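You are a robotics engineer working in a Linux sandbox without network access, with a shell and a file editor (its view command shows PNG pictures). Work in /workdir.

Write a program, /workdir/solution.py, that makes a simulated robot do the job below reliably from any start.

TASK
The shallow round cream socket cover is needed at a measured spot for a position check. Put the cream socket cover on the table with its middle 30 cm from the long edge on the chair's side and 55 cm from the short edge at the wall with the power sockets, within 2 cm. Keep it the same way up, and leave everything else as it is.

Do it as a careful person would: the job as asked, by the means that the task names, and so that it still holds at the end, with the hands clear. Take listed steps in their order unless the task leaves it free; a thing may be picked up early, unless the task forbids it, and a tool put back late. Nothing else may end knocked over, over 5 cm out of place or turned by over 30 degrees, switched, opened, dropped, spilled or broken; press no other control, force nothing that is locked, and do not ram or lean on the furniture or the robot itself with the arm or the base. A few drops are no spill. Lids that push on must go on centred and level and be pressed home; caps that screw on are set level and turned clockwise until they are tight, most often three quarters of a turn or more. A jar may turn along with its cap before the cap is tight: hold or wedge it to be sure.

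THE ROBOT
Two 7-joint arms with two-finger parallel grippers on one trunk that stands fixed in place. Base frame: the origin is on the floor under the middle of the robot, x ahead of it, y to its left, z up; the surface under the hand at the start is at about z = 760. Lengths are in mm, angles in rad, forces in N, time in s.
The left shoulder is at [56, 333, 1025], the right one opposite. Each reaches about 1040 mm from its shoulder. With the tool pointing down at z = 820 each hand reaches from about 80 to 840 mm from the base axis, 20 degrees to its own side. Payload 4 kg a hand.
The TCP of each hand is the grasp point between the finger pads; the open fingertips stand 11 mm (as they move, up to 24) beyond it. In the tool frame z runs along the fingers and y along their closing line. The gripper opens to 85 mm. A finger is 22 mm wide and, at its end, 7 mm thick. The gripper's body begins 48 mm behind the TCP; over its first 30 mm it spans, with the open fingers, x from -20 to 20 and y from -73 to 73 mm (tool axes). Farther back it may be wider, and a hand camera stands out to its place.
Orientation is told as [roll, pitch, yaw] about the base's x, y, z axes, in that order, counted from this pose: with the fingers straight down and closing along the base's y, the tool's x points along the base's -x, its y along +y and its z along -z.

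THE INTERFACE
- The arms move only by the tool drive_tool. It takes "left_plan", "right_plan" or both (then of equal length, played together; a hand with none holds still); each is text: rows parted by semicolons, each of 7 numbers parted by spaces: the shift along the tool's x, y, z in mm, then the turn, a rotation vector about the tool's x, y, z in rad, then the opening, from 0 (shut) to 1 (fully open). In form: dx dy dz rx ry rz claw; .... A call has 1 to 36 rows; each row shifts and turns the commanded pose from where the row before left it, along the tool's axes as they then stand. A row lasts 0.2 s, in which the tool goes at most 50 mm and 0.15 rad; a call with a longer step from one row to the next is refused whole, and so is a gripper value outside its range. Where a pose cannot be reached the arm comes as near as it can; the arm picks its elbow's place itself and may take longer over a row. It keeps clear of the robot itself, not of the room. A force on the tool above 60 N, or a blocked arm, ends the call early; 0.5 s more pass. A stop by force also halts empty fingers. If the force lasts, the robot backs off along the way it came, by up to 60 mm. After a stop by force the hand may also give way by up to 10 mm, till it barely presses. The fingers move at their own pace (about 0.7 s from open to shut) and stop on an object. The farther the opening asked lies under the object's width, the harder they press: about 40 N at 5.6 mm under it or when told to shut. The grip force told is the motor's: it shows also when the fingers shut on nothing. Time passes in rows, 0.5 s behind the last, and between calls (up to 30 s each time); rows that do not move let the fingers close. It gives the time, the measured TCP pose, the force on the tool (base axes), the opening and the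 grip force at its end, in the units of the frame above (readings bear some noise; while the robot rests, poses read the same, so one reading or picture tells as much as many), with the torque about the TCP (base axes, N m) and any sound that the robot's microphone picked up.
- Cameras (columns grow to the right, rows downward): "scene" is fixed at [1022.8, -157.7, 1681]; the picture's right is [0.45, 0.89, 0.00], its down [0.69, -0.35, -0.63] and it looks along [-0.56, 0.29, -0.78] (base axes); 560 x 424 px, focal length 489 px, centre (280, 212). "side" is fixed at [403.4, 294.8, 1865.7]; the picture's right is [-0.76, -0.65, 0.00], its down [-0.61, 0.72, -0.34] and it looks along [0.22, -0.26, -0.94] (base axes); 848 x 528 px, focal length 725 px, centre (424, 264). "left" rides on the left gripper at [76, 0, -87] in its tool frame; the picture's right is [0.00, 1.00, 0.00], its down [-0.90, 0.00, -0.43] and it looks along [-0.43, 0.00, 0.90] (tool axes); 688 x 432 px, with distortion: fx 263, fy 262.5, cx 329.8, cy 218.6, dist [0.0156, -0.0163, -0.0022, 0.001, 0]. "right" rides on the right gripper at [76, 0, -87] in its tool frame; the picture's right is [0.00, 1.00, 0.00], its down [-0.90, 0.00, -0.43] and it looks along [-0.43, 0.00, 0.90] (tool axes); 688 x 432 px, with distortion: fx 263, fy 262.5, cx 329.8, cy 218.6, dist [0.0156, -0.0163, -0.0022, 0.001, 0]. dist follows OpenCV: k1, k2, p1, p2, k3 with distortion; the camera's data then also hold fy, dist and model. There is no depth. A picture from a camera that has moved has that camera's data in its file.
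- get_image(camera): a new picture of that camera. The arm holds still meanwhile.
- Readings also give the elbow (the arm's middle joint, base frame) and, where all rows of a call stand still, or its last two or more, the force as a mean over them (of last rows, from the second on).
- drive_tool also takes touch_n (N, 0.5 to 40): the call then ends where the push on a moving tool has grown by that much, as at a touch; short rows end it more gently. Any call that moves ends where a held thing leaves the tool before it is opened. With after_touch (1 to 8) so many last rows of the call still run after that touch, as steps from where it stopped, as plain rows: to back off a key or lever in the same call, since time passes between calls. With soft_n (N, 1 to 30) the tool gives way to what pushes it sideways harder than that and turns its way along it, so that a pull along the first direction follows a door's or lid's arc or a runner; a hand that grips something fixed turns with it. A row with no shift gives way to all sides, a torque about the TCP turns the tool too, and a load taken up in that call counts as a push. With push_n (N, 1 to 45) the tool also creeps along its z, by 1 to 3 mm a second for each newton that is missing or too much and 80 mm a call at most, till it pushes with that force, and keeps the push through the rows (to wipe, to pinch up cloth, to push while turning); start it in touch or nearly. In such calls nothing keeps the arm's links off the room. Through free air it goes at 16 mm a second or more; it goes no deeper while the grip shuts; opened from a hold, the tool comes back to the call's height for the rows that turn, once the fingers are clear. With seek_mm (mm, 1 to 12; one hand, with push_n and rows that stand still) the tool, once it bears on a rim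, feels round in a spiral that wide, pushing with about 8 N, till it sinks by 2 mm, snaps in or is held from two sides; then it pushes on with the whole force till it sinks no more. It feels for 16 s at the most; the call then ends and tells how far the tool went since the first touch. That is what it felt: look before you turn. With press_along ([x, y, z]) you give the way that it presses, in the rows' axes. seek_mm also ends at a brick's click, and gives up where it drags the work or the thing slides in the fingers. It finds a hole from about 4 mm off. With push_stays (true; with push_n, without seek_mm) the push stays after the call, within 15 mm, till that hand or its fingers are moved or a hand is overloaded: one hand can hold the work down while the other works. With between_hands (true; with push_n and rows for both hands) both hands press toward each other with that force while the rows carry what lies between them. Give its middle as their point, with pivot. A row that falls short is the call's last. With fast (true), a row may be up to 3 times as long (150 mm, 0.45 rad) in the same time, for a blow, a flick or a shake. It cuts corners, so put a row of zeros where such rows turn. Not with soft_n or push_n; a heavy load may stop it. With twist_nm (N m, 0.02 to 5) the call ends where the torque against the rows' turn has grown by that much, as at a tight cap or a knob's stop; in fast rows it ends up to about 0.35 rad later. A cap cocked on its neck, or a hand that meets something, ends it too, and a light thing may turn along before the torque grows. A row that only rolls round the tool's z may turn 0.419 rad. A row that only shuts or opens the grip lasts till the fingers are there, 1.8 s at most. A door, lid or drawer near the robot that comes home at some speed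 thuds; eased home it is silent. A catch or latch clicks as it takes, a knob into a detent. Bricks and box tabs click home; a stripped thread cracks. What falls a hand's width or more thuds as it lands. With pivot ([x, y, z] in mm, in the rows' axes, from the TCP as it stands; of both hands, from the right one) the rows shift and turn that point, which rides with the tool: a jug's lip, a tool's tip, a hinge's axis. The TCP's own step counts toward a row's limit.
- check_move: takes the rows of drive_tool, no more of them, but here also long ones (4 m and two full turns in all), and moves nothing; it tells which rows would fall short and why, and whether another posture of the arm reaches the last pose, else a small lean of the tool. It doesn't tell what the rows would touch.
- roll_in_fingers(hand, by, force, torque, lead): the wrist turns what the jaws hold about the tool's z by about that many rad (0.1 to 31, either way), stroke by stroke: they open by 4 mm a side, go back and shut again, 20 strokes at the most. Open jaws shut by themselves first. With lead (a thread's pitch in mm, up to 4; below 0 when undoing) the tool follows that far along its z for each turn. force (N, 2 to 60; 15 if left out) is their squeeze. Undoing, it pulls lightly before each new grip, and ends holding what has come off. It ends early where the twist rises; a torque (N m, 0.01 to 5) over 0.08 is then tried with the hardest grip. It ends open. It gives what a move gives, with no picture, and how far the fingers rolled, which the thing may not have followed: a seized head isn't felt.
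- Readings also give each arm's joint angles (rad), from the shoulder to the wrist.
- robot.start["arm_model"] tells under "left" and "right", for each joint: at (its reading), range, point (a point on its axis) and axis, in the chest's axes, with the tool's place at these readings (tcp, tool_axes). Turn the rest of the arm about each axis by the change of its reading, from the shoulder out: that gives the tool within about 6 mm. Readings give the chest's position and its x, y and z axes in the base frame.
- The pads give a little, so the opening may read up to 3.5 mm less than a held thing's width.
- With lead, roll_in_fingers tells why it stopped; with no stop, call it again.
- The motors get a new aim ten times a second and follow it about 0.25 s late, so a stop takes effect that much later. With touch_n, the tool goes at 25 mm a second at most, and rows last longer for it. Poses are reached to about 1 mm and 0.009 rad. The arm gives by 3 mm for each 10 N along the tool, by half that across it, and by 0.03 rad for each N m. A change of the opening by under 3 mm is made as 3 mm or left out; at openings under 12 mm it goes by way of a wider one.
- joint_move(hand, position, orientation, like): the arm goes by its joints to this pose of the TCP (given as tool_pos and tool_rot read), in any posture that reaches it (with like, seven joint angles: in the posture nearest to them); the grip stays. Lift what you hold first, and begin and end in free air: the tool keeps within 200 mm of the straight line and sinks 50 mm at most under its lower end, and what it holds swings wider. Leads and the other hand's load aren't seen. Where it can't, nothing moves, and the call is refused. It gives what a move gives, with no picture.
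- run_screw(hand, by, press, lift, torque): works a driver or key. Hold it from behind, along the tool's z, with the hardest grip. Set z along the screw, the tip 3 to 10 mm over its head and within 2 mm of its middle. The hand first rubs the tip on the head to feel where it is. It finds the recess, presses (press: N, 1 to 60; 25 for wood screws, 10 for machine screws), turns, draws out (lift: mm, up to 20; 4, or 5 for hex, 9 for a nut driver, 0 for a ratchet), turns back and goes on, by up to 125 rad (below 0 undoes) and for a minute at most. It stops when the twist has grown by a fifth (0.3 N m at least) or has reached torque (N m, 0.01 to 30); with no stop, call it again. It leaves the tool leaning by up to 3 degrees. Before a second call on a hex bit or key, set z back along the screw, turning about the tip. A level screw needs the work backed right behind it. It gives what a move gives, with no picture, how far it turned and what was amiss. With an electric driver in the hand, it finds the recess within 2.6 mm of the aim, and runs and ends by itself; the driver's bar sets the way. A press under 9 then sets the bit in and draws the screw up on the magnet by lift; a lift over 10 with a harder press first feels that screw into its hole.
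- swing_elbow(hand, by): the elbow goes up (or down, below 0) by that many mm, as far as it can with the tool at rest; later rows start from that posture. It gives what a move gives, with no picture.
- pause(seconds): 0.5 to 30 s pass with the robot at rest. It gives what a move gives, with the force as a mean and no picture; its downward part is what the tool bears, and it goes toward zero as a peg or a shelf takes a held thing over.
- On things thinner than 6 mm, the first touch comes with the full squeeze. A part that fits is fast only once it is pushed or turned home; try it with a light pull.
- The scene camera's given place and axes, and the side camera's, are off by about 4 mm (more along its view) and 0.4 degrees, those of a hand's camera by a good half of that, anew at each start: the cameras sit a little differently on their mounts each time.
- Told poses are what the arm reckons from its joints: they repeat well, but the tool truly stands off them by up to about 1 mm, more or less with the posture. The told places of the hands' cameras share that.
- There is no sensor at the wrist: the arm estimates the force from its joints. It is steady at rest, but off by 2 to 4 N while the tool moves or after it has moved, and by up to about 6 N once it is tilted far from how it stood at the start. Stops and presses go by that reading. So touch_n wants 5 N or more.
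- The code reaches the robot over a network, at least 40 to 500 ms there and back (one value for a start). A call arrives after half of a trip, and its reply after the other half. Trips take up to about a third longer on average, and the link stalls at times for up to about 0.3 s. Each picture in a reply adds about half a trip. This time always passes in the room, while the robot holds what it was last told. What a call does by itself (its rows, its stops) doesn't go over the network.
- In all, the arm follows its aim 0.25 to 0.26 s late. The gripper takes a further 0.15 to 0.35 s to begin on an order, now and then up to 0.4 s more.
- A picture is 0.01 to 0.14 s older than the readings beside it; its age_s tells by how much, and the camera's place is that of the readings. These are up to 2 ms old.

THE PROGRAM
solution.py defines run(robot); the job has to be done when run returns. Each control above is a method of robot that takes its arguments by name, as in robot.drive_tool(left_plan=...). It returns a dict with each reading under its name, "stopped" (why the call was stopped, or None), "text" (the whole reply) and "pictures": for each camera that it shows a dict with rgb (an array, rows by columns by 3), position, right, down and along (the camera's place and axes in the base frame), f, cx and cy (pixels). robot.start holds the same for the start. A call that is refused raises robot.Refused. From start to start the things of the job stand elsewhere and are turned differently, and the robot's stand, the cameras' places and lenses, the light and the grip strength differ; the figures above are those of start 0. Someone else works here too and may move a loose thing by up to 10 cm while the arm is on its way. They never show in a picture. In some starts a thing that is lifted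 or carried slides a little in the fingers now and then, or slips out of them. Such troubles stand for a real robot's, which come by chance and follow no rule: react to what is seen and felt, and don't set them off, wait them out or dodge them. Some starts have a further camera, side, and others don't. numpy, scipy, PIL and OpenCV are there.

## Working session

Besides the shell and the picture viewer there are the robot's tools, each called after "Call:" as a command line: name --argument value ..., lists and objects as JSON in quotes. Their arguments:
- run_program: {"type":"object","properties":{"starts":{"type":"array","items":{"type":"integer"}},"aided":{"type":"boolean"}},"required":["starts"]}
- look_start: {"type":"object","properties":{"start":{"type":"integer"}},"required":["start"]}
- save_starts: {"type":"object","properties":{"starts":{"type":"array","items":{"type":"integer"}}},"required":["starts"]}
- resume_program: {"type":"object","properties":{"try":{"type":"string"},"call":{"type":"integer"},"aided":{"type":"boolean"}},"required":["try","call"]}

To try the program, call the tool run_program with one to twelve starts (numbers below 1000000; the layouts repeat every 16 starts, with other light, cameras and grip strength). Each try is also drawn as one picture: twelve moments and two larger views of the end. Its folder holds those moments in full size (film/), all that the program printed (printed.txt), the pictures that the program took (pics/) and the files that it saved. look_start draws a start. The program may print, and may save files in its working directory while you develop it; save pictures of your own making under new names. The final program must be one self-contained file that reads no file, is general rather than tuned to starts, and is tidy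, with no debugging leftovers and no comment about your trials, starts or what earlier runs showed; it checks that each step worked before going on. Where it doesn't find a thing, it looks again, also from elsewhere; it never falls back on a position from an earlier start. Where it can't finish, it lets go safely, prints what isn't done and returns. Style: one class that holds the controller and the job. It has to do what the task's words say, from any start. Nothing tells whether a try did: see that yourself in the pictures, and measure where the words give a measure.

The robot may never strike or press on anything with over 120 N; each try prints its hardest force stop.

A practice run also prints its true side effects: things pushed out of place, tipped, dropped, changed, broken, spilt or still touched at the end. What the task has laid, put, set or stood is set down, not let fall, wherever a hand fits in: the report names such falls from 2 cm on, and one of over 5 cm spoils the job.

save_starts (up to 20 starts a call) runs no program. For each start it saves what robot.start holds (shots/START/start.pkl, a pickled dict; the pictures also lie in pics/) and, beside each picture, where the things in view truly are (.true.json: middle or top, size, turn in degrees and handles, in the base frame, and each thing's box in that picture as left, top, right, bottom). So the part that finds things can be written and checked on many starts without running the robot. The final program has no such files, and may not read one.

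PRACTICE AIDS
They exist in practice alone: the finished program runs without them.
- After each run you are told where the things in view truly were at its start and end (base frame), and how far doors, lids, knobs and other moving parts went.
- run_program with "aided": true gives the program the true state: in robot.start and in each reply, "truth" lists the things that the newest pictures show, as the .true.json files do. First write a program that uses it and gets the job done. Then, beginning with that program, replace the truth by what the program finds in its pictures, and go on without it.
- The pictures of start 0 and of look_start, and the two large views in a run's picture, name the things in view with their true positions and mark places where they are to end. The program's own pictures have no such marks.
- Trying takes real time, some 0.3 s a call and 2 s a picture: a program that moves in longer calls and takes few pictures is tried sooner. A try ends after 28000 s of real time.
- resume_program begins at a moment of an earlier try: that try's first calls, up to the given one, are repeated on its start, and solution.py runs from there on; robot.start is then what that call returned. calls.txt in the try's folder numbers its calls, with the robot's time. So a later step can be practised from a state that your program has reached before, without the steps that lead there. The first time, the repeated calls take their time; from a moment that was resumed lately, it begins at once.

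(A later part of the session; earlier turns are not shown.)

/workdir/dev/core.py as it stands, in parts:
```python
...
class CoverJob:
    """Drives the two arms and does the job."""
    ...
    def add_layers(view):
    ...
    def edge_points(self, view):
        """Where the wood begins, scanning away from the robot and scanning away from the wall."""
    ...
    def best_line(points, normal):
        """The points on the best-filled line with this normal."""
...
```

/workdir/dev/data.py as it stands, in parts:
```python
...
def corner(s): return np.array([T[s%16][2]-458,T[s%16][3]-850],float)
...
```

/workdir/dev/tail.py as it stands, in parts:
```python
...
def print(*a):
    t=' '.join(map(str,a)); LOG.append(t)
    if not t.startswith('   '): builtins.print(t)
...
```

Call:
run_program --starts '[51,52,53,54,55,56,57,59]'

```text
start 51: the program ran to its end; ended at 110 s after 68 calls; force stops 0; side effects: none; picture: runs/026_start51/film.png
truly, at the start (base frame, mm): 
truly, at the end (base frame, mm): socket cover middle [709.0, -226.0, 775.0], turned 48.0 degrees; oak table top [868.0, 70.0, 760.0], turned 0.0 degrees; clear light bulb middle [542.0, -468.0, 787.0], turned 90.0 degrees; amber light bulb middle [542.0, -402.0, 787.0], turned 90.0 degrees; spare bulb tray middle [540.0, -435.0, 775.0], turned 0.0 degrees; blackened light bulb middle [775.0, -453.0, 856.0], turned 90.0 degrees; magnifying glass middle [570.0, 605.0, 769.0], turned 165.0 degrees; black connector middle [582.0, -202.0, 817.0], turned to -0.0 degrees (shut -70.0, open 70.0); test lamp plug middle [620.0, -763.0, 894.0], turned -180.0 degrees; ceiling canopy middle [595.0, 210.0, 782.0], turned 146.0 degrees; test lamp switch middle [780.0, -383.0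, 804.0], turned to -22.0 degrees (shut -22.0, open 22.0); black connector lead second wire bend middle [589.0, -155.0, 824.0], turned to -0.0 degrees (shut -70.0, open 70.0); test lamp cord middle [667.0, -635.0, 778.0]; test lamp middle [775.0, -425.0, 795.0], turned 90.0 degrees; brass lamp holder cap middle [625.0, 168.0, 804.0], turned 35.0 degrees; black connector lead first wire bend middle [593.0, -122.0, 826.0], turned to -0.0 degrees (shut -70.0, open 70.0)
truly, parts that move: black connector turns from -70 (shut) to 70 (open) degrees: -0 at the start, -0 to -0 on the way, -0 at the end; test lamp switch turns from -22 (shut) to 22 (open) degrees: -22 at the start, -22 to -22 on the way, -22 at the end; black connector lead second wire bend turns from -70 (shut) to 70 (open) degrees: -0 at the start, -0 to -0 on the way, -0 at the end; black connector lead first wire bend turns from -70 (shut) to 70 (open) degrees: -0 at the start, -0 to -0 on the way, -0 at the end; lot one bulb carton flap turns from 0 (shut) to 170 (open) degrees: 0 at the start, 0 to 0 on the way, 0 at the end; lot two bulb carton flap turns from 0 (shut) to 170 (open) degrees: 0 at the start, 0 to 0 on the way, 0 at the end; blue connector turns from -70 (shut) to 70 (open) degrees: -0 at the start, -0 to -0 on the way, -0 at the end; blue connector lead first wire bend turns from -70 (shut) to 70 (open) degrees: -0 at the start, -0 to -0 on the way, -0 at the end
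Table corner [ 413. -776.], goal [ 710. -224.], cover [818. 266.].
The left hand takes the cover to [484. 199.].
The cover is at [482. 196.].
The right hand takes the cover to [ 710. -224.].
Done: the cover stands 298 mm from the long edge and 551 mm from the short edge.

start 52: the program ran to its end; ended at 117 s after 68 calls; force stops 0; side effects: none; picture: runs/026_start52/film.png
truly, at the start (base frame, mm): 
truly, at the end (base frame, mm): socket cover middle [758.0, -229.0, 775.0], turned -125.0 degrees; oak table top [918.0, 70.0, 760.0], turned 0.0 degrees; clear light bulb middle [592.0, -468.0, 787.0], turned 90.0 degrees; amber light bulb middle [592.0, -402.0, 787.0], turned 90.0 degrees; spare bulb tray middle [590.0, -435.0, 775.0], turned 0.0 degrees; magnifying glass middle [620.0, 605.0, 769.0], turned 165.0 degrees; blackened light bulb middle [825.0, -453.0, 856.0], turned 90.0 degrees; black connector middle [632.0, -202.0, 817.0], turned to -0.0 degrees (shut -70.0, open 70.0); test lamp plug middle [670.0, -763.0, 894.0], turned -180.0 degrees; ceiling canopy middle [645.0, 210.0, 782.0], turned 146.0 degrees; black connector lead second wire bend middle [639.0, -155.0, 824.0], turned to -0.0 degrees (shut -70.0, open 70.0); test lamp cord middle [717.0, -635.0, 778.0]; test lamp switch middle [830.0, -383.0, 804.0], turned to -22.0 degrees (shut -22.0, open 22.0); brass lamp holder cap middle [675.0, 168.0, 804.0], turned 35.0 degrees; black connector lead first wire bend middle [643.0, -122.0, 826.0], turned to -0.0 degrees (shut -70.0, open 70.0); bell lamp holder cap middle [623.0, 133.0, 804.0], turned 50.0 degrees
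truly, parts that move: black connector turns from -70 (shut) to 70 (open) degrees: -0 at the start, -0 to -0 on the way, -0 at the end; black connector lead second wire bend turns from -70 (shut) to 70 (open) degrees: -0 at the start, -0 to -0 on the way, -0 at the end; test lamp switch turns from -22 (shut) to 22 (open) degrees: -22 at the start, -22 to -22 on the way, -22 at the end; black connector lead first wire bend turns from -70 (shut) to 70 (open) degrees: -0 at the start, -0 to -0 on the way, -0 at the end; lot one bulb carton flap turns from 0 (shut) to 170 (open) degrees: 0 at the start, 0 to 0 on the way, 0 at the end; lot two bulb carton flap turns from 0 (shut) to 170 (open) degrees: 0 at the start, 0 to 0 on the way, 0 at the end; blue connector turns from -70 (shut) to 70 (open) degrees: -0 at the start, -0 to -0 on the way, -0 at the end; blue connector lead first wire bend turns from -70 (shut) to 70 (open) degrees: -0 at the start, -0 to -0 on the way, -0 at the end
Table corner [ 458. -777.], goal [ 759. -227.], cover [801. 261.].
The left hand takes the cover to [535. 222.].
The cover is at [535. 223.].
The right hand takes the cover to [ 759. -227.].
Done: the cover stands 300 mm from the long edge and 548 mm from the short edge.

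start 53: the program ran to its end; ended at 139 s after 79 calls; force stops 0; side effects: none; picture: runs/026_start53/film.png
truly, at the start (base frame, mm): socket cover middle [644.0, 239.0, 775.0], turned 95.0 degrees; oak table top [818.0, 70.0, 760.0], turned 0.0 degrees; black connector middle [532.0, -202.0, 817.0], turned to -0.0 degrees (shut -70.0, open 70.0); black connector lead second wire bend middle [539.0, -155.0, 824.0], turned to -0.0 degrees (shut -70.0, open 70.0); black connector lead first wire bend middle [543.0, -122.0, 826.0], turned to -0.0 degrees (shut -70.0, open 70.0); blue connector middle [547.0, -107.0, 836.0], turned to -0.0 degrees (shut -70.0, open 70.0); bell lamp holder cap middle [523.0, 133.0, 804.0], turned 50.0 degrees; brass lamp holder cap middle [575.0, 168.0, 804.0], turned 35.0 degrees; blue connector lead first wire bend middle [560.0, -76.0, 828.0], turned to -0.0 degrees (shut -70.0, open 70.0); brown lamp holder cap middle [572.0, 128.0, 805.0], turned -160.0 degrees; long-lead lamp holder middle [545.0, -111.0, 793.0], turned 15.0 degrees; ceiling canopy middle [545.0, 210.0, 782.0], turned 146.0 degrees; sleeve lamp holder middle [510.0, -91.0, 793.0], turned 88.0 degrees; domed lamp holder cap middle [568.0, 91.0, 806.0], turned 12.0 degrees; brass lamp holder middle [575.0, 168.0, 780.0], turned 35.0 degrees; bell lamp holder middle [523.0, 133.0, 780.0], turned 50.0 degrees
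truly, at the end (base frame, mm): socket cover middle [660.0, -225.0, 775.0], turned 179.0 degrees; oak table top [818.0, 70.0, 760.0], turned 0.0 degrees; clear light bulb middle [492.0, -468.0, 787.0], turned 90.0 degrees; amber light bulb middle [492.0, -402.0, 787.0], turned 90.0 degrees; blackened light bulb middle [725.0, -453.0, 856.0], turned 90.0 degrees; spare bulb tray middle [490.0, -435.0, 775.0], turned 0.0 degrees; test lamp switch middle [730.0, -383.0, 804.0], turned to -22.0 degrees (shut -22.0, open 22.0); black connector middle [532.0, -202.0, 817.0], turned to -0.0 degrees (shut -70.0, open 70.0); magnifying glass middle [520.0, 605.0, 769.0], turned 165.0 degrees; test lamp middle [725.0, -425.0, 795.0], turned 90.0 degrees; test lamp plug middle [570.0, -763.0, 894.0], turned -180.0 degrees; test lamp cord middle [617.0, -635.0, 778.0]; ceiling canopy middle [545.0, 210.0, 782.0], turned 146.0 degrees; black connector lead second wire bend middle [539.0, -155.0, 824.0], turned to -0.0 degrees (shut -70.0, open 70.0); brass lamp holder cap middle [575.0, 168.0, 804.0], turned 35.0 degrees; black connector lead first wire bend middle [543.0, -122.0, 826.0], turned to -0.0 degrees (shut -70.0, open 70.0)
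truly, parts that move: black connector turns from -70 (shut) to 70 (open) degrees: -0 at the start, -0 to -0 on the way, -0 at the end; black connector lead second wire bend turns from -70 (shut) to 70 (open) degrees: -0 at the start, -0 to -0 on the way, -0 at the end; black connector lead first wire bend turns from -70 (shut) to 70 (open) degrees: -0 at the start, -0 to -0 on the way, -0 at the end; blue connector turns from -70 (shut) to 70 (open) degrees: -0 at the start, -0 to -0 on the way, -0 at the end; blue connector lead first wire bend turns from -70 (shut) to 70 (open) degrees: -0 at the start, -0 to -0 on the way, -0 at the end; test lamp switch turns from -22 (shut) to 22 (open) degrees: -22 at the start, -22 to -22 on the way, -22 at the end; lot one bulb carton flap turns from 0 (shut) to 170 (open) degrees: 0 at the start, 0 to 0 on the way, 0 at the end; lot two bulb carton flap turns from 0 (shut) to 170 (open) degrees: 0 at the start, 0 to 0 on the way, 0 at the end
Table corner [ 362. -776.], goal [ 660. -225.], cover [644. 238.].
The left hand takes the cover to [435. 215.].
The cover is at [436. 215.].
The right hand takes the cover to [ 660. -225.].
The cover is not where it was.
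The cover is at [462. 274.].
The right hand takes the cover to [ 660. -225.].
Done: the cover stands 301 mm from the long edge and 553 mm from the short edge.

start 54: the program ran to its end; ended at 150 s after 96 calls; force stops 0; side effects: none; picture: runs/026_start54/film.png
truly, at the start (base frame, mm): 
truly, at the end (base frame, mm): socket cover middle [760.0, -176.0, 775.0], turned 29.0 degrees; oak table top [918.0, 120.0, 760.0], turned 0.0 degrees; clear light bulb middle [592.0, -418.0, 787.0], turned 90.0 degrees; amber light bulb middle [592.0, -352.0, 787.0], turned 90.0 degrees; spare bulb tray middle [590.0, -385.0, 775.0], turned 0.0 degrees; test lamp plug middle [670.0, -713.0, 894.0], turned -180.0 degrees; ceiling canopy middle [645.0, 260.0, 782.0], turned 146.0 degrees; blackened light bulb middle [825.0, -403.0, 856.0], turned 90.0 degrees; brass lamp holder cap middle [675.0, 218.0, 804.0], turned 35.0 degrees; test lamp cord middle [717.0, -585.0, 778.0]; magnifying glass middle [620.0, 655.0, 769.0], turned 165.0 degrees; bell lamp holder cap middle [623.0, 183.0, 804.0], turned 50.0 degrees; brass lamp holder middle [675.0, 218.0, 780.0], turned 35.0 degrees; black connector middle [632.0, -152.0, 817.0], turned to -0.0 degrees (shut -70.0, open 70.0); brown lamp holder cap middle [672.0, 178.0, 805.0], turned -160.0 degrees; bell lamp holder middle [623.0, 183.0, 780.0], turned 50.0 degrees
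truly, parts that move: black connector turns from -70 (shut) to 70 (open) degrees: -0 at the start, -0 to -0 on the way, -0 at the end; test lamp switch turns from -22 (shut) to 22 (open) degrees: -22 at the start, -22 to -22 on the way, -22 at the end; lot one bulb carton flap turns from 0 (shut) to 170 (open) degrees: 0 at the start, 0 to 0 on the way, 0 at the end; lot two bulb carton flap turns from 0 (shut) to 170 (open) degrees: 0 at the start, 0 to 0 on the way, 0 at the end; black connector lead second wire bend turns from -70 (shut) to 70 (open) degrees: -0 at the start, -0 to -0 on the way, -0 at the end; black connector lead first wire bend turns from -70 (shut) to 70 (open) degrees: -0 at the start, -0 to -0 on the way, -0 at the end; blue connector turns from -70 (shut) to 70 (open) degrees: -0 at the start, -0 to -0 on the way, -0 at the end; blue connector lead first wire bend turns from -70 (shut) to 70 (open) degrees: -0 at the start, -0 to -0 on the way, -0 at the end
Table corner [ 460. -724.], goal [ 759. -173.], cover [842. 355.].
The left hand takes the cover to [528. 229.].
The cover is not where it was.
The cover is at [902. 308.].
The left hand takes the cover to [530. 247.].
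The cover is at [532. 247.].
The left hand takes the cover to [ 540. -145.].
The cover is at [ 541. -141.].
The right hand takes the cover to [ 759. -173.].
Done: the cover stands 300 mm from the long edge and 550 mm from the short edge.

start 55: the program ran to its end; ended at 110 s after 76 calls; force stops 0; side effects: none; picture: runs/026_start55/film.png
truly, at the start (base frame, mm): 
truly, at the end (base frame, mm): socket cover middle [654.0, -228.0, 775.0], turned -57.0 degrees; oak table top [818.0, 70.0, 760.0], turned 0.0 degrees; clear light bulb middle [492.0, -468.0, 787.0], turned 90.0 degrees; amber light bulb middle [492.0, -402.0, 787.0], turned 90.0 degrees; blackened light bulb middle [725.0, -453.0, 856.0], turned 90.0 degrees; spare bulb tray middle [490.0, -435.0, 775.0], turned 0.0 degrees; test lamp switch middle [730.0, -383.0, 804.0], turned to -22.0 degrees (shut -22.0, open 22.0); black connector middle [532.0, -202.0, 817.0], turned to -0.0 degrees (shut -70.0, open 70.0); magnifying glass middle [520.0, 605.0, 769.0], turned 165.0 degrees; test lamp middle [725.0, -425.0, 795.0], turned 90.0 degrees; test lamp plug middle [570.0, -763.0, 894.0], turned -180.0 degrees; ceiling canopy middle [545.0, 210.0, 782.0], turned 146.0 degrees; test lamp cord middle [617.0, -635.0, 778.0]; black connector lead second wire bend middle [539.0, -155.0, 824.0], turned to -0.0 degrees (shut -70.0, open 70.0); brass lamp holder cap middle [575.0, 168.0, 804.0], turned 35.0 degrees; black connector lead first wire bend middle [543.0, -122.0, 826.0], turned to -0.0 degrees (shut -70.0, open 70.0)
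truly, parts that move: test lamp switch turns from -22 (shut) to 22 (open) degrees: -22 at the start, -22 to -22 on the way, -22 at the end; black connector turns from -70 (shut) to 70 (open) degrees: -0 at the start, -0 to -0 on the way, -0 at the end; black connector lead second wire bend turns from -70 (shut) to 70 (open) degrees: -0 at the start, -0 to -0 on the way, -0 at the end; black connector lead first wire bend turns from -70 (shut) to 70 (open) degrees: -0 at the start, -0 to -0 on the way, -0 at the end; lot one bulb carton flap turns from 0 (shut) to 170 (open) degrees: 0 at the start, 0 to 0 on the way, 0 at the end; lot two bulb carton flap turns from 0 (shut) to 170 (open) degrees: 0 at the start, 0 to 0 on the way, 0 at the end; blue connector turns from -70 (shut) to 70 (open) degrees: -0 at the start, -0 to -0 on the way, -0 at the end; blue connector lead first wire bend turns from -70 (shut) to 70 (open) degrees: -0 at the start, -0 to -0 on the way, -0 at the end
Table corner [ 363. -778.], goal [ 660. -226.], cover [686. 259.].
The left hand takes the cover to [438. 232.].
The cover is at [438. 233.].
The right hand takes the cover to [ 660. -226.].
The cover is not where it was.
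The cover is at [493. 308.].
The right hand takes the cover to [ 660. -226.].
Done: the cover stands 296 mm from the long edge and 549 mm from the short edge.

start 56: the program ran to its end; ended at 110 s after 69 calls; force stops 0; side effects: none; picture: runs/026_start56/film.png
truly, at the start (base frame, mm): 
truly, at the end (base frame, mm): socket cover middle [660.0, -217.0, 775.0], turned -130.0 degrees; oak table top [818.0, 70.0, 760.0], turned 0.0 degrees; clear light bulb middle [492.0, -468.0, 787.0], turned 90.0 degrees; amber light bulb middle [492.0, -402.0, 787.0], turned 90.0 degrees; blackened light bulb middle [725.0, -453.0, 856.0], turned 90.0 degrees; spare bulb tray middle [490.0, -435.0, 775.0], turned 0.0 degrees; test lamp switch middle [730.0, -383.0, 804.0], turned to -22.0 degrees (shut -22.0, open 22.0); black connector middle [532.0, -202.0, 817.0], turned to -0.0 degrees (shut -70.0, open 70.0); magnifying glass middle [520.0, 605.0, 769.0], turned 165.0 degrees; test lamp plug middle [570.0, -763.0, 894.0], turned -180.0 degrees; test lamp middle [725.0, -425.0, 795.0], turned 90.0 degrees; test lamp cord middle [617.0, -635.0, 778.0]; ceiling canopy middle [545.0, 210.0, 782.0], turned 146.0 degrees; black connector lead second wire bend middle [539.0, -155.0, 824.0], turned to -0.0 degrees (shut -70.0, open 70.0); brass lamp holder cap middle [575.0, 168.0, 804.0], turned 35.0 degrees; black connector lead first wire bend middle [543.0, -122.0, 826.0], turned to -0.0 degrees (shut -70.0, open 70.0)
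truly, parts that move: test lamp switch turns from -22 (shut) to 22 (open) degrees: -22 at the start, -22 to -22 on the way, -22 at the end; black connector turns from -70 (shut) to 70 (open) degrees: -0 at the start, -0 to -0 on the way, -0 at the end; black connector lead second wire bend turns from -70 (shut) to 70 (open) degrees: -0 at the start, -0 to -0 on the way, -0 at the end; black connector lead first wire bend turns from -70 (shut) to 70 (open) degrees: -0 at the start, -0 to -0 on the way, -0 at the end; blue connector turns from -70 (shut) to 70 (open) degrees: -0 at the start, -0 to -0 on the way, -0 at the end; lot one bulb carton flap turns from 0 (shut) to 170 (open) degrees: 0 at the start, 0 to 0 on the way, 0 at the end; lot two bulb carton flap turns from 0 (shut) to 170 (open) degrees: 0 at the start, 0 to 0 on the way, 0 at the end; blue connector lead first wire bend turns from -70 (shut) to 70 (open) degrees: -0 at the start, -0 to -0 on the way, -0 at the end
Table corner [ 358. -768.], goal [ 660. -220.], cover [718. 290.].
The left hand takes the cover to [ 443. -206.].
The cover is at [ 442. -206.].
The right hand takes the cover to [ 660. -220.].
Done: the cover stands 298 mm from the long edge and 555 mm from the short edge.

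start 57: the program ran to its end; ended at 119 s after 67 calls; force stops 0; side effects: none; picture: runs/026_start57/film.png
truly, at the start (base frame, mm): 
truly, at the end (base frame, mm): socket cover middle [760.0, -286.0, 775.0], turned -45.0 degrees; oak table top [918.0, 20.0, 760.0], turned 0.0 degrees; amber light bulb middle [592.0, -452.0, 787.0], turned 90.0 degrees; clear light bulb middle [592.0, -518.0, 787.0], turned 90.0 degrees; spare bulb tray middle [590.0, -485.0, 775.0], turned 0.0 degrees; black connector middle [632.0, -252.0, 817.0], turned to -0.0 degrees (shut -70.0, open 70.0); magnifying glass middle [620.0, 555.0, 769.0], turned 165.0 degrees; black connector lead second wire bend middle [639.0, -205.0, 824.0], turned to -0.0 degrees (shut -70.0, open 70.0); blackened light bulb middle [825.0, -503.0, 856.0], turned 90.0 degrees; black connector lead first wire bend middle [643.0, -172.0, 826.0], turned to -0.0 degrees (shut -70.0, open 70.0); blue connector middle [647.0, -157.0, 836.0], turned to -0.0 degrees (shut -70.0, open 70.0); test lamp switch middle [830.0, -433.0, 804.0], turned to -22.0 degrees (shut -22.0, open 22.0); long-lead lamp holder middle [645.0, -161.0, 793.0], turned 15.0 degrees; sleeve lamp holder middle [610.0, -141.0, 793.0], turned 88.0 degrees; ceiling canopy middle [645.0, 160.0, 782.0], turned 146.0 degrees; blue connector lead first wire bend middle [660.0, -126.0, 828.0], turned to -0.0 degrees (shut -70.0, open 70.0)
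truly, parts that move: black connector turns from -70 (shut) to 70 (open) degrees: -0 at the start, -0 to -0 on the way, -0 at the end; black connector lead second wire bend turns from -70 (shut) to 70 (open) degrees: -0 at the start, -0 to -0 on the way, -0 at the end; black connector lead first wire bend turns from -70 (shut) to 70 (open) degrees: -0 at the start, -0 to -0 on the way, -0 at the end; blue connector turns from -70 (shut) to 70 (open) degrees: -0 at the start, -0 to -0 on the way, -0 at the end; test lamp switch turns from -22 (shut) to 22 (open) degrees: -22 at the start, -22 to -22 on the way, -22 at the end; blue connector lead first wire bend turns from -70 (shut) to 70 (open) degrees: -0 at the start, -0 to -0 on the way, -0 at the end; lot one bulb carton flap turns from 0 (shut) to 170 (open) degrees: 0 at the start, 0 to 0 on the way, 0 at the end; lot two bulb carton flap turns from 0 (shut) to 170 (open) degrees: 0 at the start, 0 to 0 on the way, 0 at the end
Table corner [ 454. -834.], goal [ 758. -286.], cover [665. 252.].
The left hand takes the cover to [ 524. -175.].
The grip missed the cover.
The cover is at [570. 242.].
The right hand takes the cover to [ 758. -286.].
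Done: the cover stands 302 mm from the long edge and 549 mm from the short edge.

start 59: the program ran to its end; ended at 117 s after 69 calls; force stops 0; side effects: none; picture: runs/026_start59/film.png
truly, at the start (base frame, mm): 
truly, at the end (base frame, mm): socket cover middle [658.0, -218.0, 775.0], turned -77.0 degrees; oak table top [818.0, 70.0, 760.0], turned 0.0 degrees; clear light bulb middle [492.0, -468.0, 787.0], turned 90.0 degrees; amber light bulb middle [492.0, -402.0, 787.0], turned 90.0 degrees; blackened light bulb middle [725.0, -453.0, 856.0], turned 90.0 degrees; spare bulb tray middle [490.0, -435.0, 775.0], turned 0.0 degrees; test lamp switch middle [730.0, -383.0, 804.0], turned to -22.0 degrees (shut -22.0, open 22.0); black connector middle [532.0, -202.0, 817.0], turned to -0.0 degrees (shut -70.0, open 70.0); magnifying glass middle [520.0, 605.0, 769.0], turned 165.0 degrees; test lamp middle [725.0, -425.0, 795.0], turned 90.0 degrees; test lamp plug middle [570.0, -763.0, 894.0], turned -180.0 degrees; test lamp cord middle [617.0, -635.0, 778.0]; ceiling canopy middle [545.0, 210.0, 782.0], turned 146.0 degrees; black connector lead second wire bend middle [539.0, -155.0, 824.0], turned to -0.0 degrees (shut -70.0, open 70.0); brass lamp holder cap middle [575.0, 168.0, 804.0], turned 35.0 degrees; black connector lead first wire bend middle [543.0, -122.0, 826.0], turned to -0.0 degrees (shut -70.0, open 70.0)
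truly, parts that move: test lamp switch turns from -22 (shut) to 22 (open) degrees: -22 at the start, -22 to -22 on the way, -22 at the end; black connector turns from -70 (shut) to 70 (open) degrees: -0 at the start, -0 to -0 on the way, -0 at the end; black connector lead second wire bend turns from -70 (shut) to 70 (open) degrees: -0 at the start, -0 to -0 on the way, -0 at the end; black connector lead first wire bend turns from -70 (shut) to 70 (open) degrees: -0 at the start, -0 to -0 on the way, -0 at the end; lot one bulb carton flap turns from 0 (shut) to 170 (open) degrees: 0 at the start, 0 to 0 on the way, 0 at the end; lot two bulb carton flap turns from 0 (shut) to 170 (open) degrees: 0 at the start, 0 to 0 on the way, 0 at the end; blue connector turns from -70 (shut) to 70 (open) degrees: -0 at the start, -0 to -0 on the way, -0 at the end; blue connector lead first wire bend turns from -70 (shut) to 70 (open) degrees: -0 at the start, -0 to -0 on the way, -0 at the end
Table corner [ 361. -772.], goal [ 657. -220.], cover [656. 243.].
The left hand takes the cover to [433. 235.].
The cover is at [434. 237.].
The right hand takes the cover to [ 657. -220.].
Done: the cover stands 300 mm from the long edge and 554 mm from the short edge.
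```

```bash
cd /workdir && sed -n 318,385p solution.py; ls dev; ls runs | tail -30; ls runs/026_start56 runs/026_start56/pics | head -80; head -20 runs/026_start56/calls.txt | cut -c1-200
```

```text
    def twisted(self, hand):
        """Whether the shoulder, upper arm or forearm has rolled so far that it may run to its end."""
        return np.abs(self.state[f"{hand}_joint angles"][0:5:2]).max() > 1.2

    def park_pose(self, hand):
        return np.array([520.0, 440.0 * SIDES[hand], PARK_Z]), self.attitude(0, LOOK_LEAN)

    def park(self, hand):
        """Take the hand high up to its own side, and untwist the arm there."""
        position, axes = self.park_pose(hand)
        if np.linalg.norm(self.pose(hand)[0] - position) > 10:
            self.travel(hand, position, axes)
        if self.twisted(hand):
            plain = np.abs(self.state[f"{hand}_joint angles"]) * (0, 1, 0, 1, 0, 1, 0)
            turn = Rotation.from_matrix(axes * (-1, 1, -1)).as_euler("xyz")
            try:
                self.state = self.robot.joint_move(hand=hand, position=position.tolist(),
                                                   orientation=turn.tolist(), like=plain.tolist())
            except self.robot.Refused as problem:
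                print(f"The {hand} arm keeps its posture: {problem}")

    def unfold(self, hand):
        """Rise and park, rolling the camera to the outer side the way the wrist has room for."""
        position, axes = self.pose(hand)
        self.travel(hand, np.append(position[:2], max(position[2], PARK_Z)), axes)
        position, goal_axes = self.park_pose(hand)
        if axes[:, 0] @ goal_axes[:, 0] < 0:
            model = self.robot.start["arm_model"][hand]
            sense = np.sign(np.dot(model["axis"][6], model["tool_axes"][2]) * model["at"][6])
            self.travel(hand, position, axes @ Rotation.from_euler("z", -sense * np.pi / 2).as_matrix())
        self.travel(hand, position, goal_axes)

    # ------------------------------------------------------------------ seeing

    def look(self, hand):
        """Take a picture and add its layers: colour against the table's, bare wood, pale things."""
        view = dict(self.robot.get_image(camera=hand)["pictures"][hand], cover=self.cover)
        self.views.append(self.add_layers(view))
        return view

    def look_down(self, hand, spot):
        axes = self.attitude(0, LOOK_LEAN)
        self.travel(hand, self.within_reach(hand, np.array([spot[0] - 32, spot[1], LOOK_Z]), axes), axes)
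        return self.look(hand)

    @staticmethod
    def add_layers(view):
        rgb = view["rgb"].astype(np.float32) + 4
        red, green, blue = cv2.split(cv2.GaussianBlur(rgb, (0, 0), 0.8))
        warmth, redness = np.log(red / blue), np.log(red / green)
        table = (warmth > 0.45) & (redness > 0.15) & (redness < 0.55) & (red > 80)
        if table.sum() < 500:
            table = red > 0
        warmth, redness = warmth - np.median(warmth[table]), redness - np.median(redness[table])
        light = green / np.median(green[table])
        wood = (warmth > -0.27) & (warmth < 0.6) & (np.abs(redness - 0.2 * warmth) < 0.13) & (light > 0.42)
        wood = cv2.morphologyEx(wood.astype(np.uint8), cv2.MORPH_OPEN,
                                cv2.getStructuringElement(cv2.MORPH_ELLIPSE, (7, 7)))
        pale = (np.clip((-warmth - 0.15) / 0.25, 0, 1) * np.clip((light - 0.4) / 0.15, 0, 1)
                * (warmth > -1.1) * (redness > -0.45))
        view.update(wood=wood.astype(np.float32), pale=pale, warmth=warmth, grey=np.log(rgb.mean(2)),
                    tint=(red - blue) / max(1.0, np.median((red - blue)[table])))
        return view

    @staticmethod
    def project(view, xy, height):
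        """Pixel columns and rows of points at a height over the table; NaN outside the lens's field."""
        z = np.broadcast_to(TABLE + height, xy.shape[:-1])
c.png
core.py
core_v010.py
data.py
draft1.py
exp.py
geo.py
m_left.png
m_right.png
m_scene.png
m_side.png
mont.py
nooks.py
o.png
ref.npy
stress.pkl
stress.py
survey_draft.py
t1.py
t2.py
t3.py
t4.py
t5.py
t6.py
t7.py
t8.py
tail.py
v1.py
vis.py
018_start39
018_start40
018_start41
018_start42
018_start43
018_start44
019_start44
020_start44
021_start44
022_start35
022_start40
022_start44
023_start44
024_start44
025_start106
025_start45
025_start46
025_start47
025_start48
025_start49
025_start50
025_start58
026_start51
026_start52
026_start53
026_start54
026_start55
026_start56
026_start57
026_start59
runs/026_start56:
calls.txt
film
film.png
pics
printed.txt
solution.py

runs/026_start56/pics:
000_left.json
000_left.png
000_right.json
000_right.png
000_scene.json
000_scene.png
000_side.json
000_side.png
009_left.json
009_left.png
010_right.json
010_right.png
012_right.json
012_right.png
014_left.json
014_left.png
017_left.json
017_left.png
020_left.json
020_left.png
022_left.json
022_left.png
025_left.json
025_left.png
028_right.json
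028_right.png
031_right.json
031_right.png
033_right.json
033_right.png
035_right.json
035_right.png
040_left.json
040_left.png
042_left.json
042_left.png
044_left.json
044_left.png
047_left.json
047_left.png
058_left.json
058_left.png
064_right.json
064_right.png
066_right.json
066_right.png
069_right.json
069_right.png
071_right.json
071_right.png
081_right.json
081_right.png
085_right.json
085_right.png
1 0.9 s drive_tool
2 4.0 s drive_tool
3 7.2 s drive_tool
4 8.4 s drive_tool
5 11.6 s drive_tool
6 14.7 s drive_tool
7 14.9 s get_image
8 15.5 s get_image
9 17.7 s drive_tool
10 17.9 s get_image
11 19.4 s drive_tool
12 19.8 s get_image
13 22.9 s drive_tool
14 23.1 s get_image
15 25.1 s drive_tool
16 25.3 s get_image
17 27.5 s drive_tool
18 27.7 s get_image
19 30.4 s drive_tool
20 30.7 s get_image
```

View /workdir/runs/026_start56/film.png

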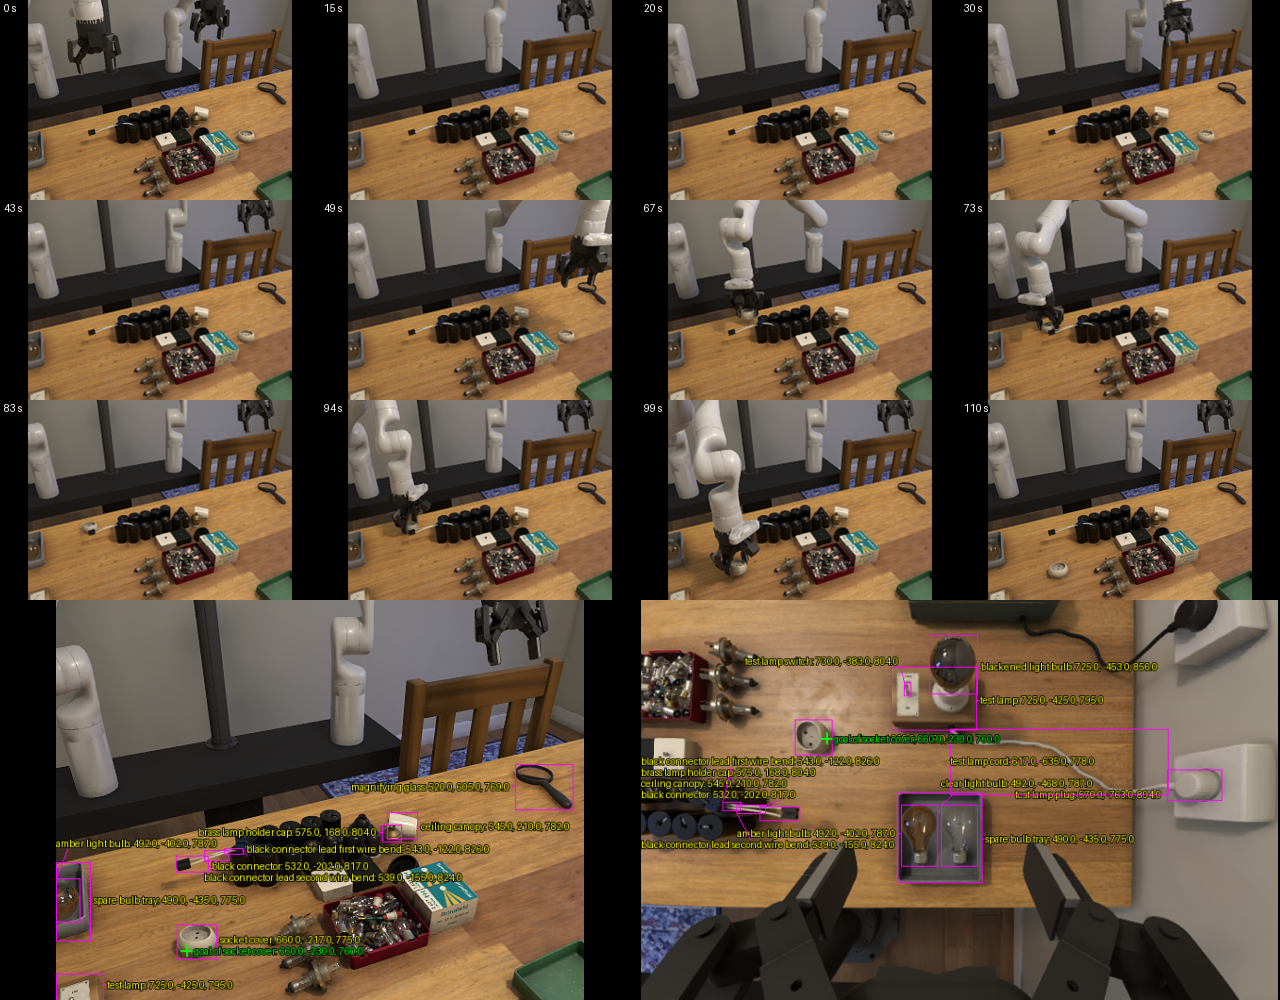

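```bash
cd /workdir && cat dev/data.py | head -80; cat runs/026_start56/pics/012_right.json; echo; cat runs/026_start56/printed.txt; nproc
```

```text
import pickle, numpy as np
T={0:(762,316,818,120),1:(743,257,918,70),2:(793,232,918,20),3:(817,268,868,70),4:(796,262,918,70),5:(644,239,818,70),6:(844,353,918,120),7:(685,259,818,70),8:(715,289,818,70),9:(665,246,918,20),10:(846,251,918,70),11:(659,246,818,70),12:(833,252,918,70),13:(634,262,818,70),14:(733,204,868,20),15:(688,298,818,120)}
def cover(s): return np.array(T[s%16][:2],float)
def corner(s): return np.array([T[s%16][2]-458,T[s%16][3]-850],float)
def survey(s):
    log=pickle.load(open(f'/workdir/runs/{"005" if s<8 else "006"}_start{s}/log.pkl','rb'))
    return {l[4]:l[1] for l in log}
{"position": [489.2, -507.9, 1122.1], "right": [0.004, -1.0, 0.0055], "down": [-0.9999, -0.004, 0.0112], "along": [-0.0112, -0.0055, -0.9999], "f": 263.0, "cx": 329.8, "cy": 218.6, "fy": 262.5, "dist": [0.0156, -0.0163, -0.0022, 0.001, 0], "model": "radial", "age_s": 0.02}
Table corner [ 358. -768.], goal [ 660. -220.], cover [718. 290.].
The left hand takes the cover to [ 443. -206.].
The cover is at [ 442. -206.].
The right hand takes the cover to [ 660. -220.].
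Done: the cover stands 298 mm from the long edge and 555 mm from the short edge.
2
```

```bash
cd /workdir && cat > dev/t9.py <<'EOF'
import sys, glob, json, re, numpy as np, cv2
sys.path.insert(0,'dev')
import core, data
J=core.CoverJob.__new__(core.CoverJob)
def load(p):
    v=json.load(open(p[:-4]+'.json')); v['rgb']=cv2.imread(p)[...,::-1].copy()
    for k in ('position','right','down','along'): v[k]=np.array(v[k],float)
    v['cover']=None
    return core.CoverJob.add_layers(v)
if __name__=='__main__':
  for d in sorted(glob.glob('runs/02[56]_*')+glob.glob('runs/018_*')):
    s=int(d.split('start')[1]); c=data.corner(s)
    out=[]
    for p in sorted(glob.glob(d+'/pics/*_right.png')):
        n=int(p.split('/')[-1][:3])
        if n==0 or n>40: continue
        v=load(p); near,wall=J.edge_points(v)
        w=wall[np.abs(wall[:,1]-c[1])<25]
        if len(w)>40:
            w=J.best_line(w,np.array([0,1.]))
            k=np.polyfit(w[:,0]-c[0]-300,w[:,1]-c[1],1)
            out.append(f"[{n} dy={v['position'][1]-c[1]:.0f} n={len(w)} e={np.mean(w[:,1])-c[1]:.1f} sl={np.degrees(k[0]):.2f}]")
    print(s,c,open(d+'/printed.txt').readline().strip()[:30],' '.join(out),flush=True)
EOF
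python dev/t9.py
```

```text
32 [ 360. -730.] Table corner [ 363. -721.], go [10 dy=291 n=476 e=9.2 sl=0.10] [12 dy=269 n=402 e=9.2 sl=0.13]
38 [ 460. -730.] Table corner [ 462. -727.], go [10 dy=290 n=413 e=3.8 sl=-0.22] [12 dy=263 n=403 e=3.8 sl=-0.21]
39 [ 360. -780.] Table corner [ 359. -777.], go [10 dy=341 n=507 e=3.1 sl=0.06] [12 dy=264 n=403 e=2.9 sl=0.03]
40 [ 360. -780.] Table corner [ 358. -778.], go [10 dy=340 n=508 e=1.1 sl=0.01] [12 dy=260 n=401 e=1.0 sl=0.00]
41 [ 460. -830.] Table corner [ 458. -822.], go [10 dy=389 n=410 e=8.0 sl=0.02] [12 dy=267 n=404 e=7.2 sl=-0.00]
42 [ 460. -780.] Table corner [ 460. -782.], go [10 dy=340 n=414 e=-2.0 sl=-0.15] [12 dy=257 n=404 e=-1.4 sl=-0.21]
43 [ 360. -780.] Table corner [ 356. -778.], go [10 dy=340 n=512 e=0.9 sl=0.17] [12 dy=262 n=402 e=0.1 sl=0.09]
44 [ 460. -780.] Table corner [ 461. -775.], go [10 dy=341 n=410 e=5.8 sl=0.00] [12 dy=266 n=408 e=5.4 sl=-0.20]
106 [ 460. -780.] Table corner [ 462. -786.], go [10 dy=341 n=423 e=-5.6 sl=0.30] [12 dy=254 n=393 e=-5.2 sl=0.28]
45 [ 360. -780.] Table corner [ 364. -776.], go [10 dy=341 n=507 e=4.7 sl=0.16] [12 dy=264 n=406 e=4.6 sl=0.00]
46 [ 410. -830.] Table corner [ 409. -830.], go [10 dy=391 n=469 e=-0.6 sl=0.15] [12 dy=259 n=403 e=-0.4 sl=0.11]
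47 [ 360. -730.] Table corner [ 361. -730.], go [10 dy=291 n=465 e=-0.2 sl=0.19] [12 dy=258 n=405 e=0.4 sl=0.17]
48 [ 360. -730.] Table corner [ 365. -729.], go [10 dy=291 n=457 e=2.3 sl=-0.21] [12 dy=261 n=407 e=2.0 sl=-0.26]
49 [ 460. -780.] Table corner [ 458. -776.], go [10 dy=340 n=416 e=3.8 sl=0.12] [12 dy=265 n=404 e=2.8 sl=0.13]
50 [ 460. -830.] Table corner [ 463. -829.], go [10 dy=391 n=415 e=2.1 sl=-0.36] [13 dy=263 n=407 e=2.7 sl=-0.30]
58 [ 460. -780.] Table corner [ 460. -778.], go [10 dy=340 n=415 e=1.1 sl=-0.42] [12 dy=261 n=404 e=1.5 sl=-0.36]
51 [ 410. -780.] Table corner [ 413. -776.], go [10 dy=339 n=452 e=5.5 sl=-0.14] [12 dy=264 n=405 e=5.4 sl=-0.21]
52 [ 460. -780.] Table corner [ 458. -777.], go [10 dy=342 n=415 e=2.7 sl=0.19] [12 dy=264 n=406 e=2.8 sl=0.19]
53 [ 360. -780.] Table corner [ 362. -776.], go [10 dy=341 n=504 e=4.9 sl=0.13] [12 dy=264 n=402 e=4.1 sl=0.10]
54 [ 460. -730.] Table corner [ 460. -724.], go [10 dy=290 n=412 e=6.9 sl=0.19] [12 dy=266 n=402 e=6.3 sl=0.06]
55 [ 360. -780.] Table corner [ 363. -778.], go [10 dy=341 n=509 e=3.6 sl=-0.34] [12 dy=263 n=408 e=3.0 sl=-0.33]
56 [ 360. -780.] Table corner [ 358. -768.], go [10 dy=340 n=510 e=11.2 sl=-0.33] [12 dy=272 n=406 e=10.0 sl=-0.28]
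57 [ 460. -830.] Table corner [ 454. -834.], go [10 dy=390 n=419 e=-6.0 sl=0.06] [12 dy=257 n=406 e=-5.0 sl=-0.01]
59 [ 360. -780.] Table corner [ 361. -772.], go [10 dy=342 n=504 e=9.7 sl=0.24] [12 dy=269 n=407 e=9.2 sl=0.30]
```

```bash
cd /workdir && ls runs/026_start57/pics | grep png | tr '\n' ' '; echo; sed -n 28,50p runs/026_start57/calls.txt; for s in 53 54 55; do echo; ls runs/026_start$s/pics | grep png | tr '\n' ' '; done
cat > dev/t10.py <<'EOF'
import sys, glob, json, numpy as np, cv2
d=sys.argv[1]; lo,hi=int(sys.argv[2]),int(sys.argv[3])
ims=[]
for p in sorted(glob.glob(d+'/pics/*.png')):
    n=int(p.split('/')[-1][:3])
    if lo<=n<=hi:
        im=cv2.resize(cv2.imread(p),(516,324)); v=json.load(open(p[:-4]+'.json'))
        cv2.putText(im,p.split('/')[-1]+' '+str(np.round(v['position'])),(5,18),0,0.5,(0,255,255),1)
        ims.append(im)
while len(ims)%3: ims.append(np.zeros_like(ims[0]))
cv2.imwrite(sys.argv[4],np.vstack([np.hstack(ims[i:i+3]) for i in range(0,len(ims),3)]))
EOF
python dev/t10.py runs/026_start57 36 60 dev/m57.png
```

```text
000_left.png 000_right.png 000_scene.png 000_side.png 009_left.png 010_right.png 012_right.png 015_left.png 017_left.png 020_left.png 022_left.png 025_left.png 028_right.png 031_right.png 033_right.png 036_right.png 040_left.png 042_left.png 044_left.png 047_left.png 052_left.png 056_left.png 060_right.png 062_right.png 064_right.png 067_right.png 079_right.png 082_right.png 
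28 47.6 s drive_tool
29 48.0 s get_image
30 49.8 s drive_tool
31 54.7 s drive_tool
32 55.1 s get_image
33 56.8 s drive_tool
34 57.2 s get_image
35 58.8 s drive_tool
36 59.2 s get_image
37 62.2 s drive_tool
38 62.5 s get_image
39 64.9 s drive_tool
40 67.2 s drive_tool
41 69.2 s drive_tool
42 69.7 s get_image
43 71.4 s drive_tool
44 74.3 s drive_tool
45 74.7 s get_image
46 78.7 s drive_tool
47 83.0 s drive_tool
48 83.3 s get_image
49 85.3 s drive_tool
50 85.8 s get_image

000_left.png 000_right.png 000_scene.png 000_side.png 009_left.png 010_right.png 012_right.png 015_left.png 017_left.png 020_left.png 022_left.png 025_left.png 028_right.png 031_right.png 034_right.png 036_right.png 041_left.png 043_left.png 045_left.png 048_left.png 058_left.png 063_right.png 066_right.png 068_right.png 072_right.png 076_right.png 078_right.png 080_right.png 083_right.png 094_right.png 097_right.png 
000_left.png 000_right.png 000_scene.png 000_side.png 009_left.png 010_right.png 012_right.png 014_left.png 017_left.png 019_left.png 022_left.png 024_left.png 028_right.png 030_right.png 033_right.png 035_right.png 039_left.png 041_left.png 043_left.png 047_left.png 051_left.png 053_left.png 055_left.png 058_left.png 068_left.png 073_left.png 075_left.png 078_left.png 080_left.png 091_left.png 096_right.png 098_right.png 100_right.png 103_right.png 112_right.png 116_right.png 
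000_left.png 000_right.png 000_scene.png 000_side.png 009_left.png 010_right.png 012_right.png 014_left.png 017_left.png 019_left.png 022_left.png 024_left.png 028_right.png 030_right.png 032_right.png 035_right.png 039_left.png 041_left.png 043_left.png 046_left.png 055_left.png 061_right.png 063_right.png 065_right.png 069_right.png 071_right.png 073_right.png 075_right.png 087_right.png 090_right.png 
```

View /workdir/dev/m57.png

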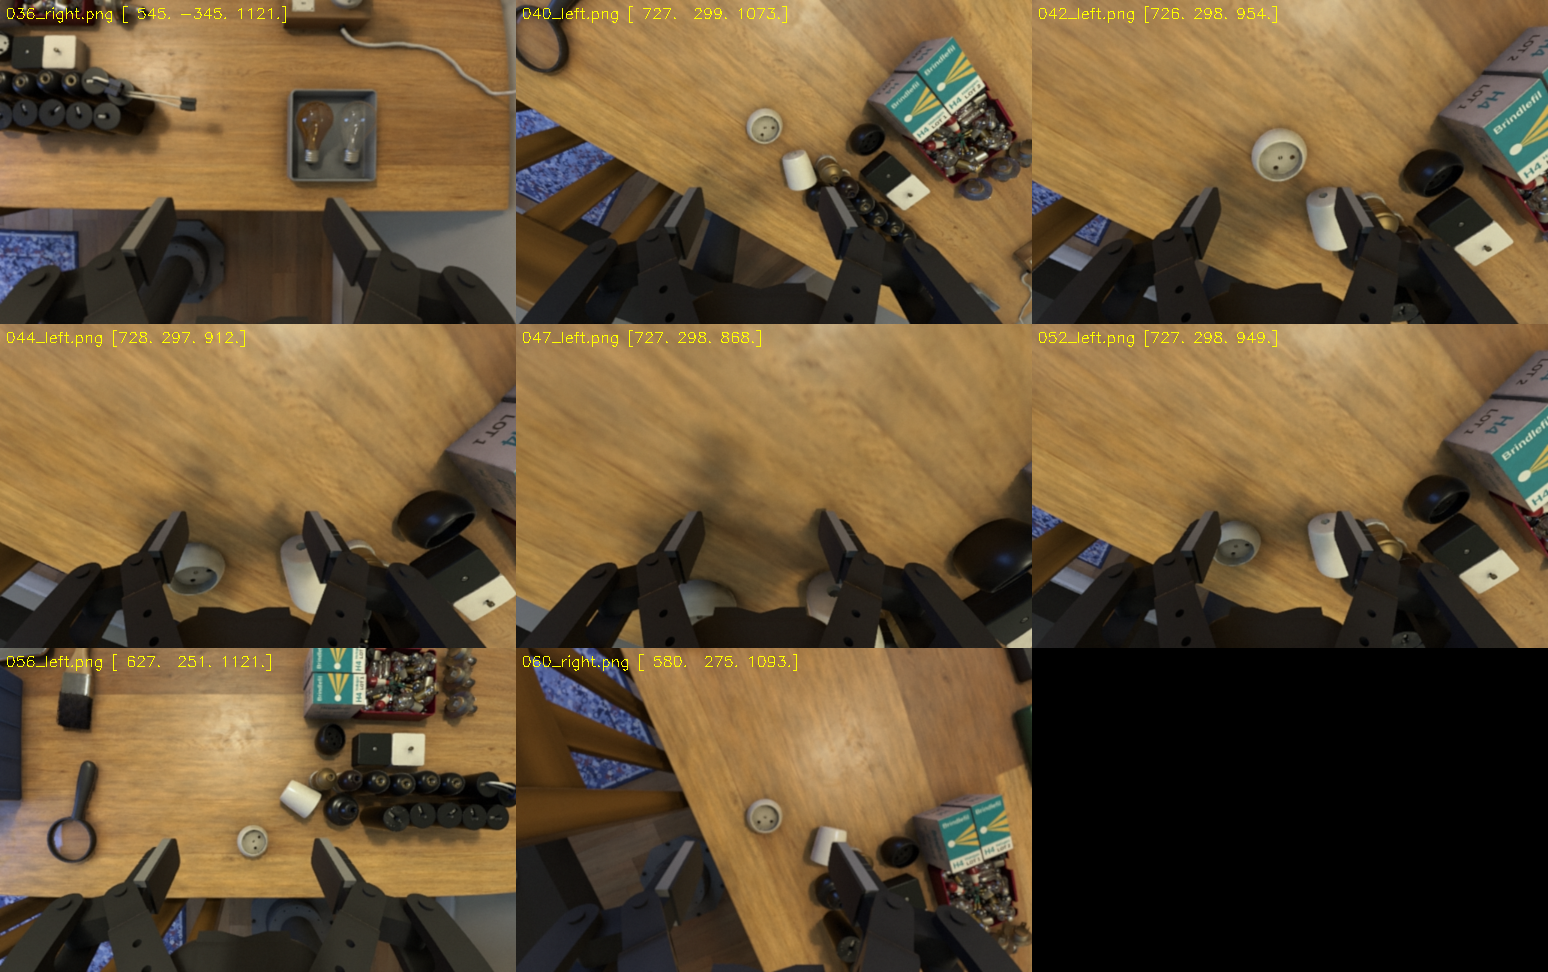

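```bash
cd /workdir && python dev/t10.py runs/026_start53 63 68 dev/a.png && python dev/t10.py runs/026_start54 39 43 dev/b.png && python dev/t10.py runs/026_start55 61 65 dev/c.png && python -c "
import cv2,numpy as np
cv2.imwrite('dev/m.png',np.vstack([cv2.imread(f'dev/{k}.png') for k in 'abc']))"; cmp solution.py runs/026_start59/solution.py && cmp solution.py runs/025_start58/solution.py && echo same; grep -nE "open\(|pickle|truth|imwrite|np\.save|np\.load" solution.py; cat runs/025_*/printed.txt | grep -vE "^Table|takes the cover|^The cover is at"
```

```text
same
The cover is not where it was.
Done: the cover stands 301 mm from the long edge and 549 mm from the short edge.
The cover is not where it was.
Done: the cover stands 299 mm from the long edge and 550 mm from the short edge.
The carry ended early: stopped in row 1 (right hand): the held thing left the tool; the commanded pose is now the measured one
The cover slipped out.
Done: the cover stands 301 mm from the long edge and 546 mm from the short edge.
Done: the cover stands 300 mm from the long edge and 551 mm from the short edge.
Done: the cover stands 300 mm from the long edge and 551 mm from the short edge.
Done: the cover stands 299 mm from the long edge and 550 mm from the short edge.
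Done: the cover stands 299 mm from the long edge and 552 mm from the short edge.
Done: the cover stands 301 mm from the long edge and 548 mm from the short edge.
```

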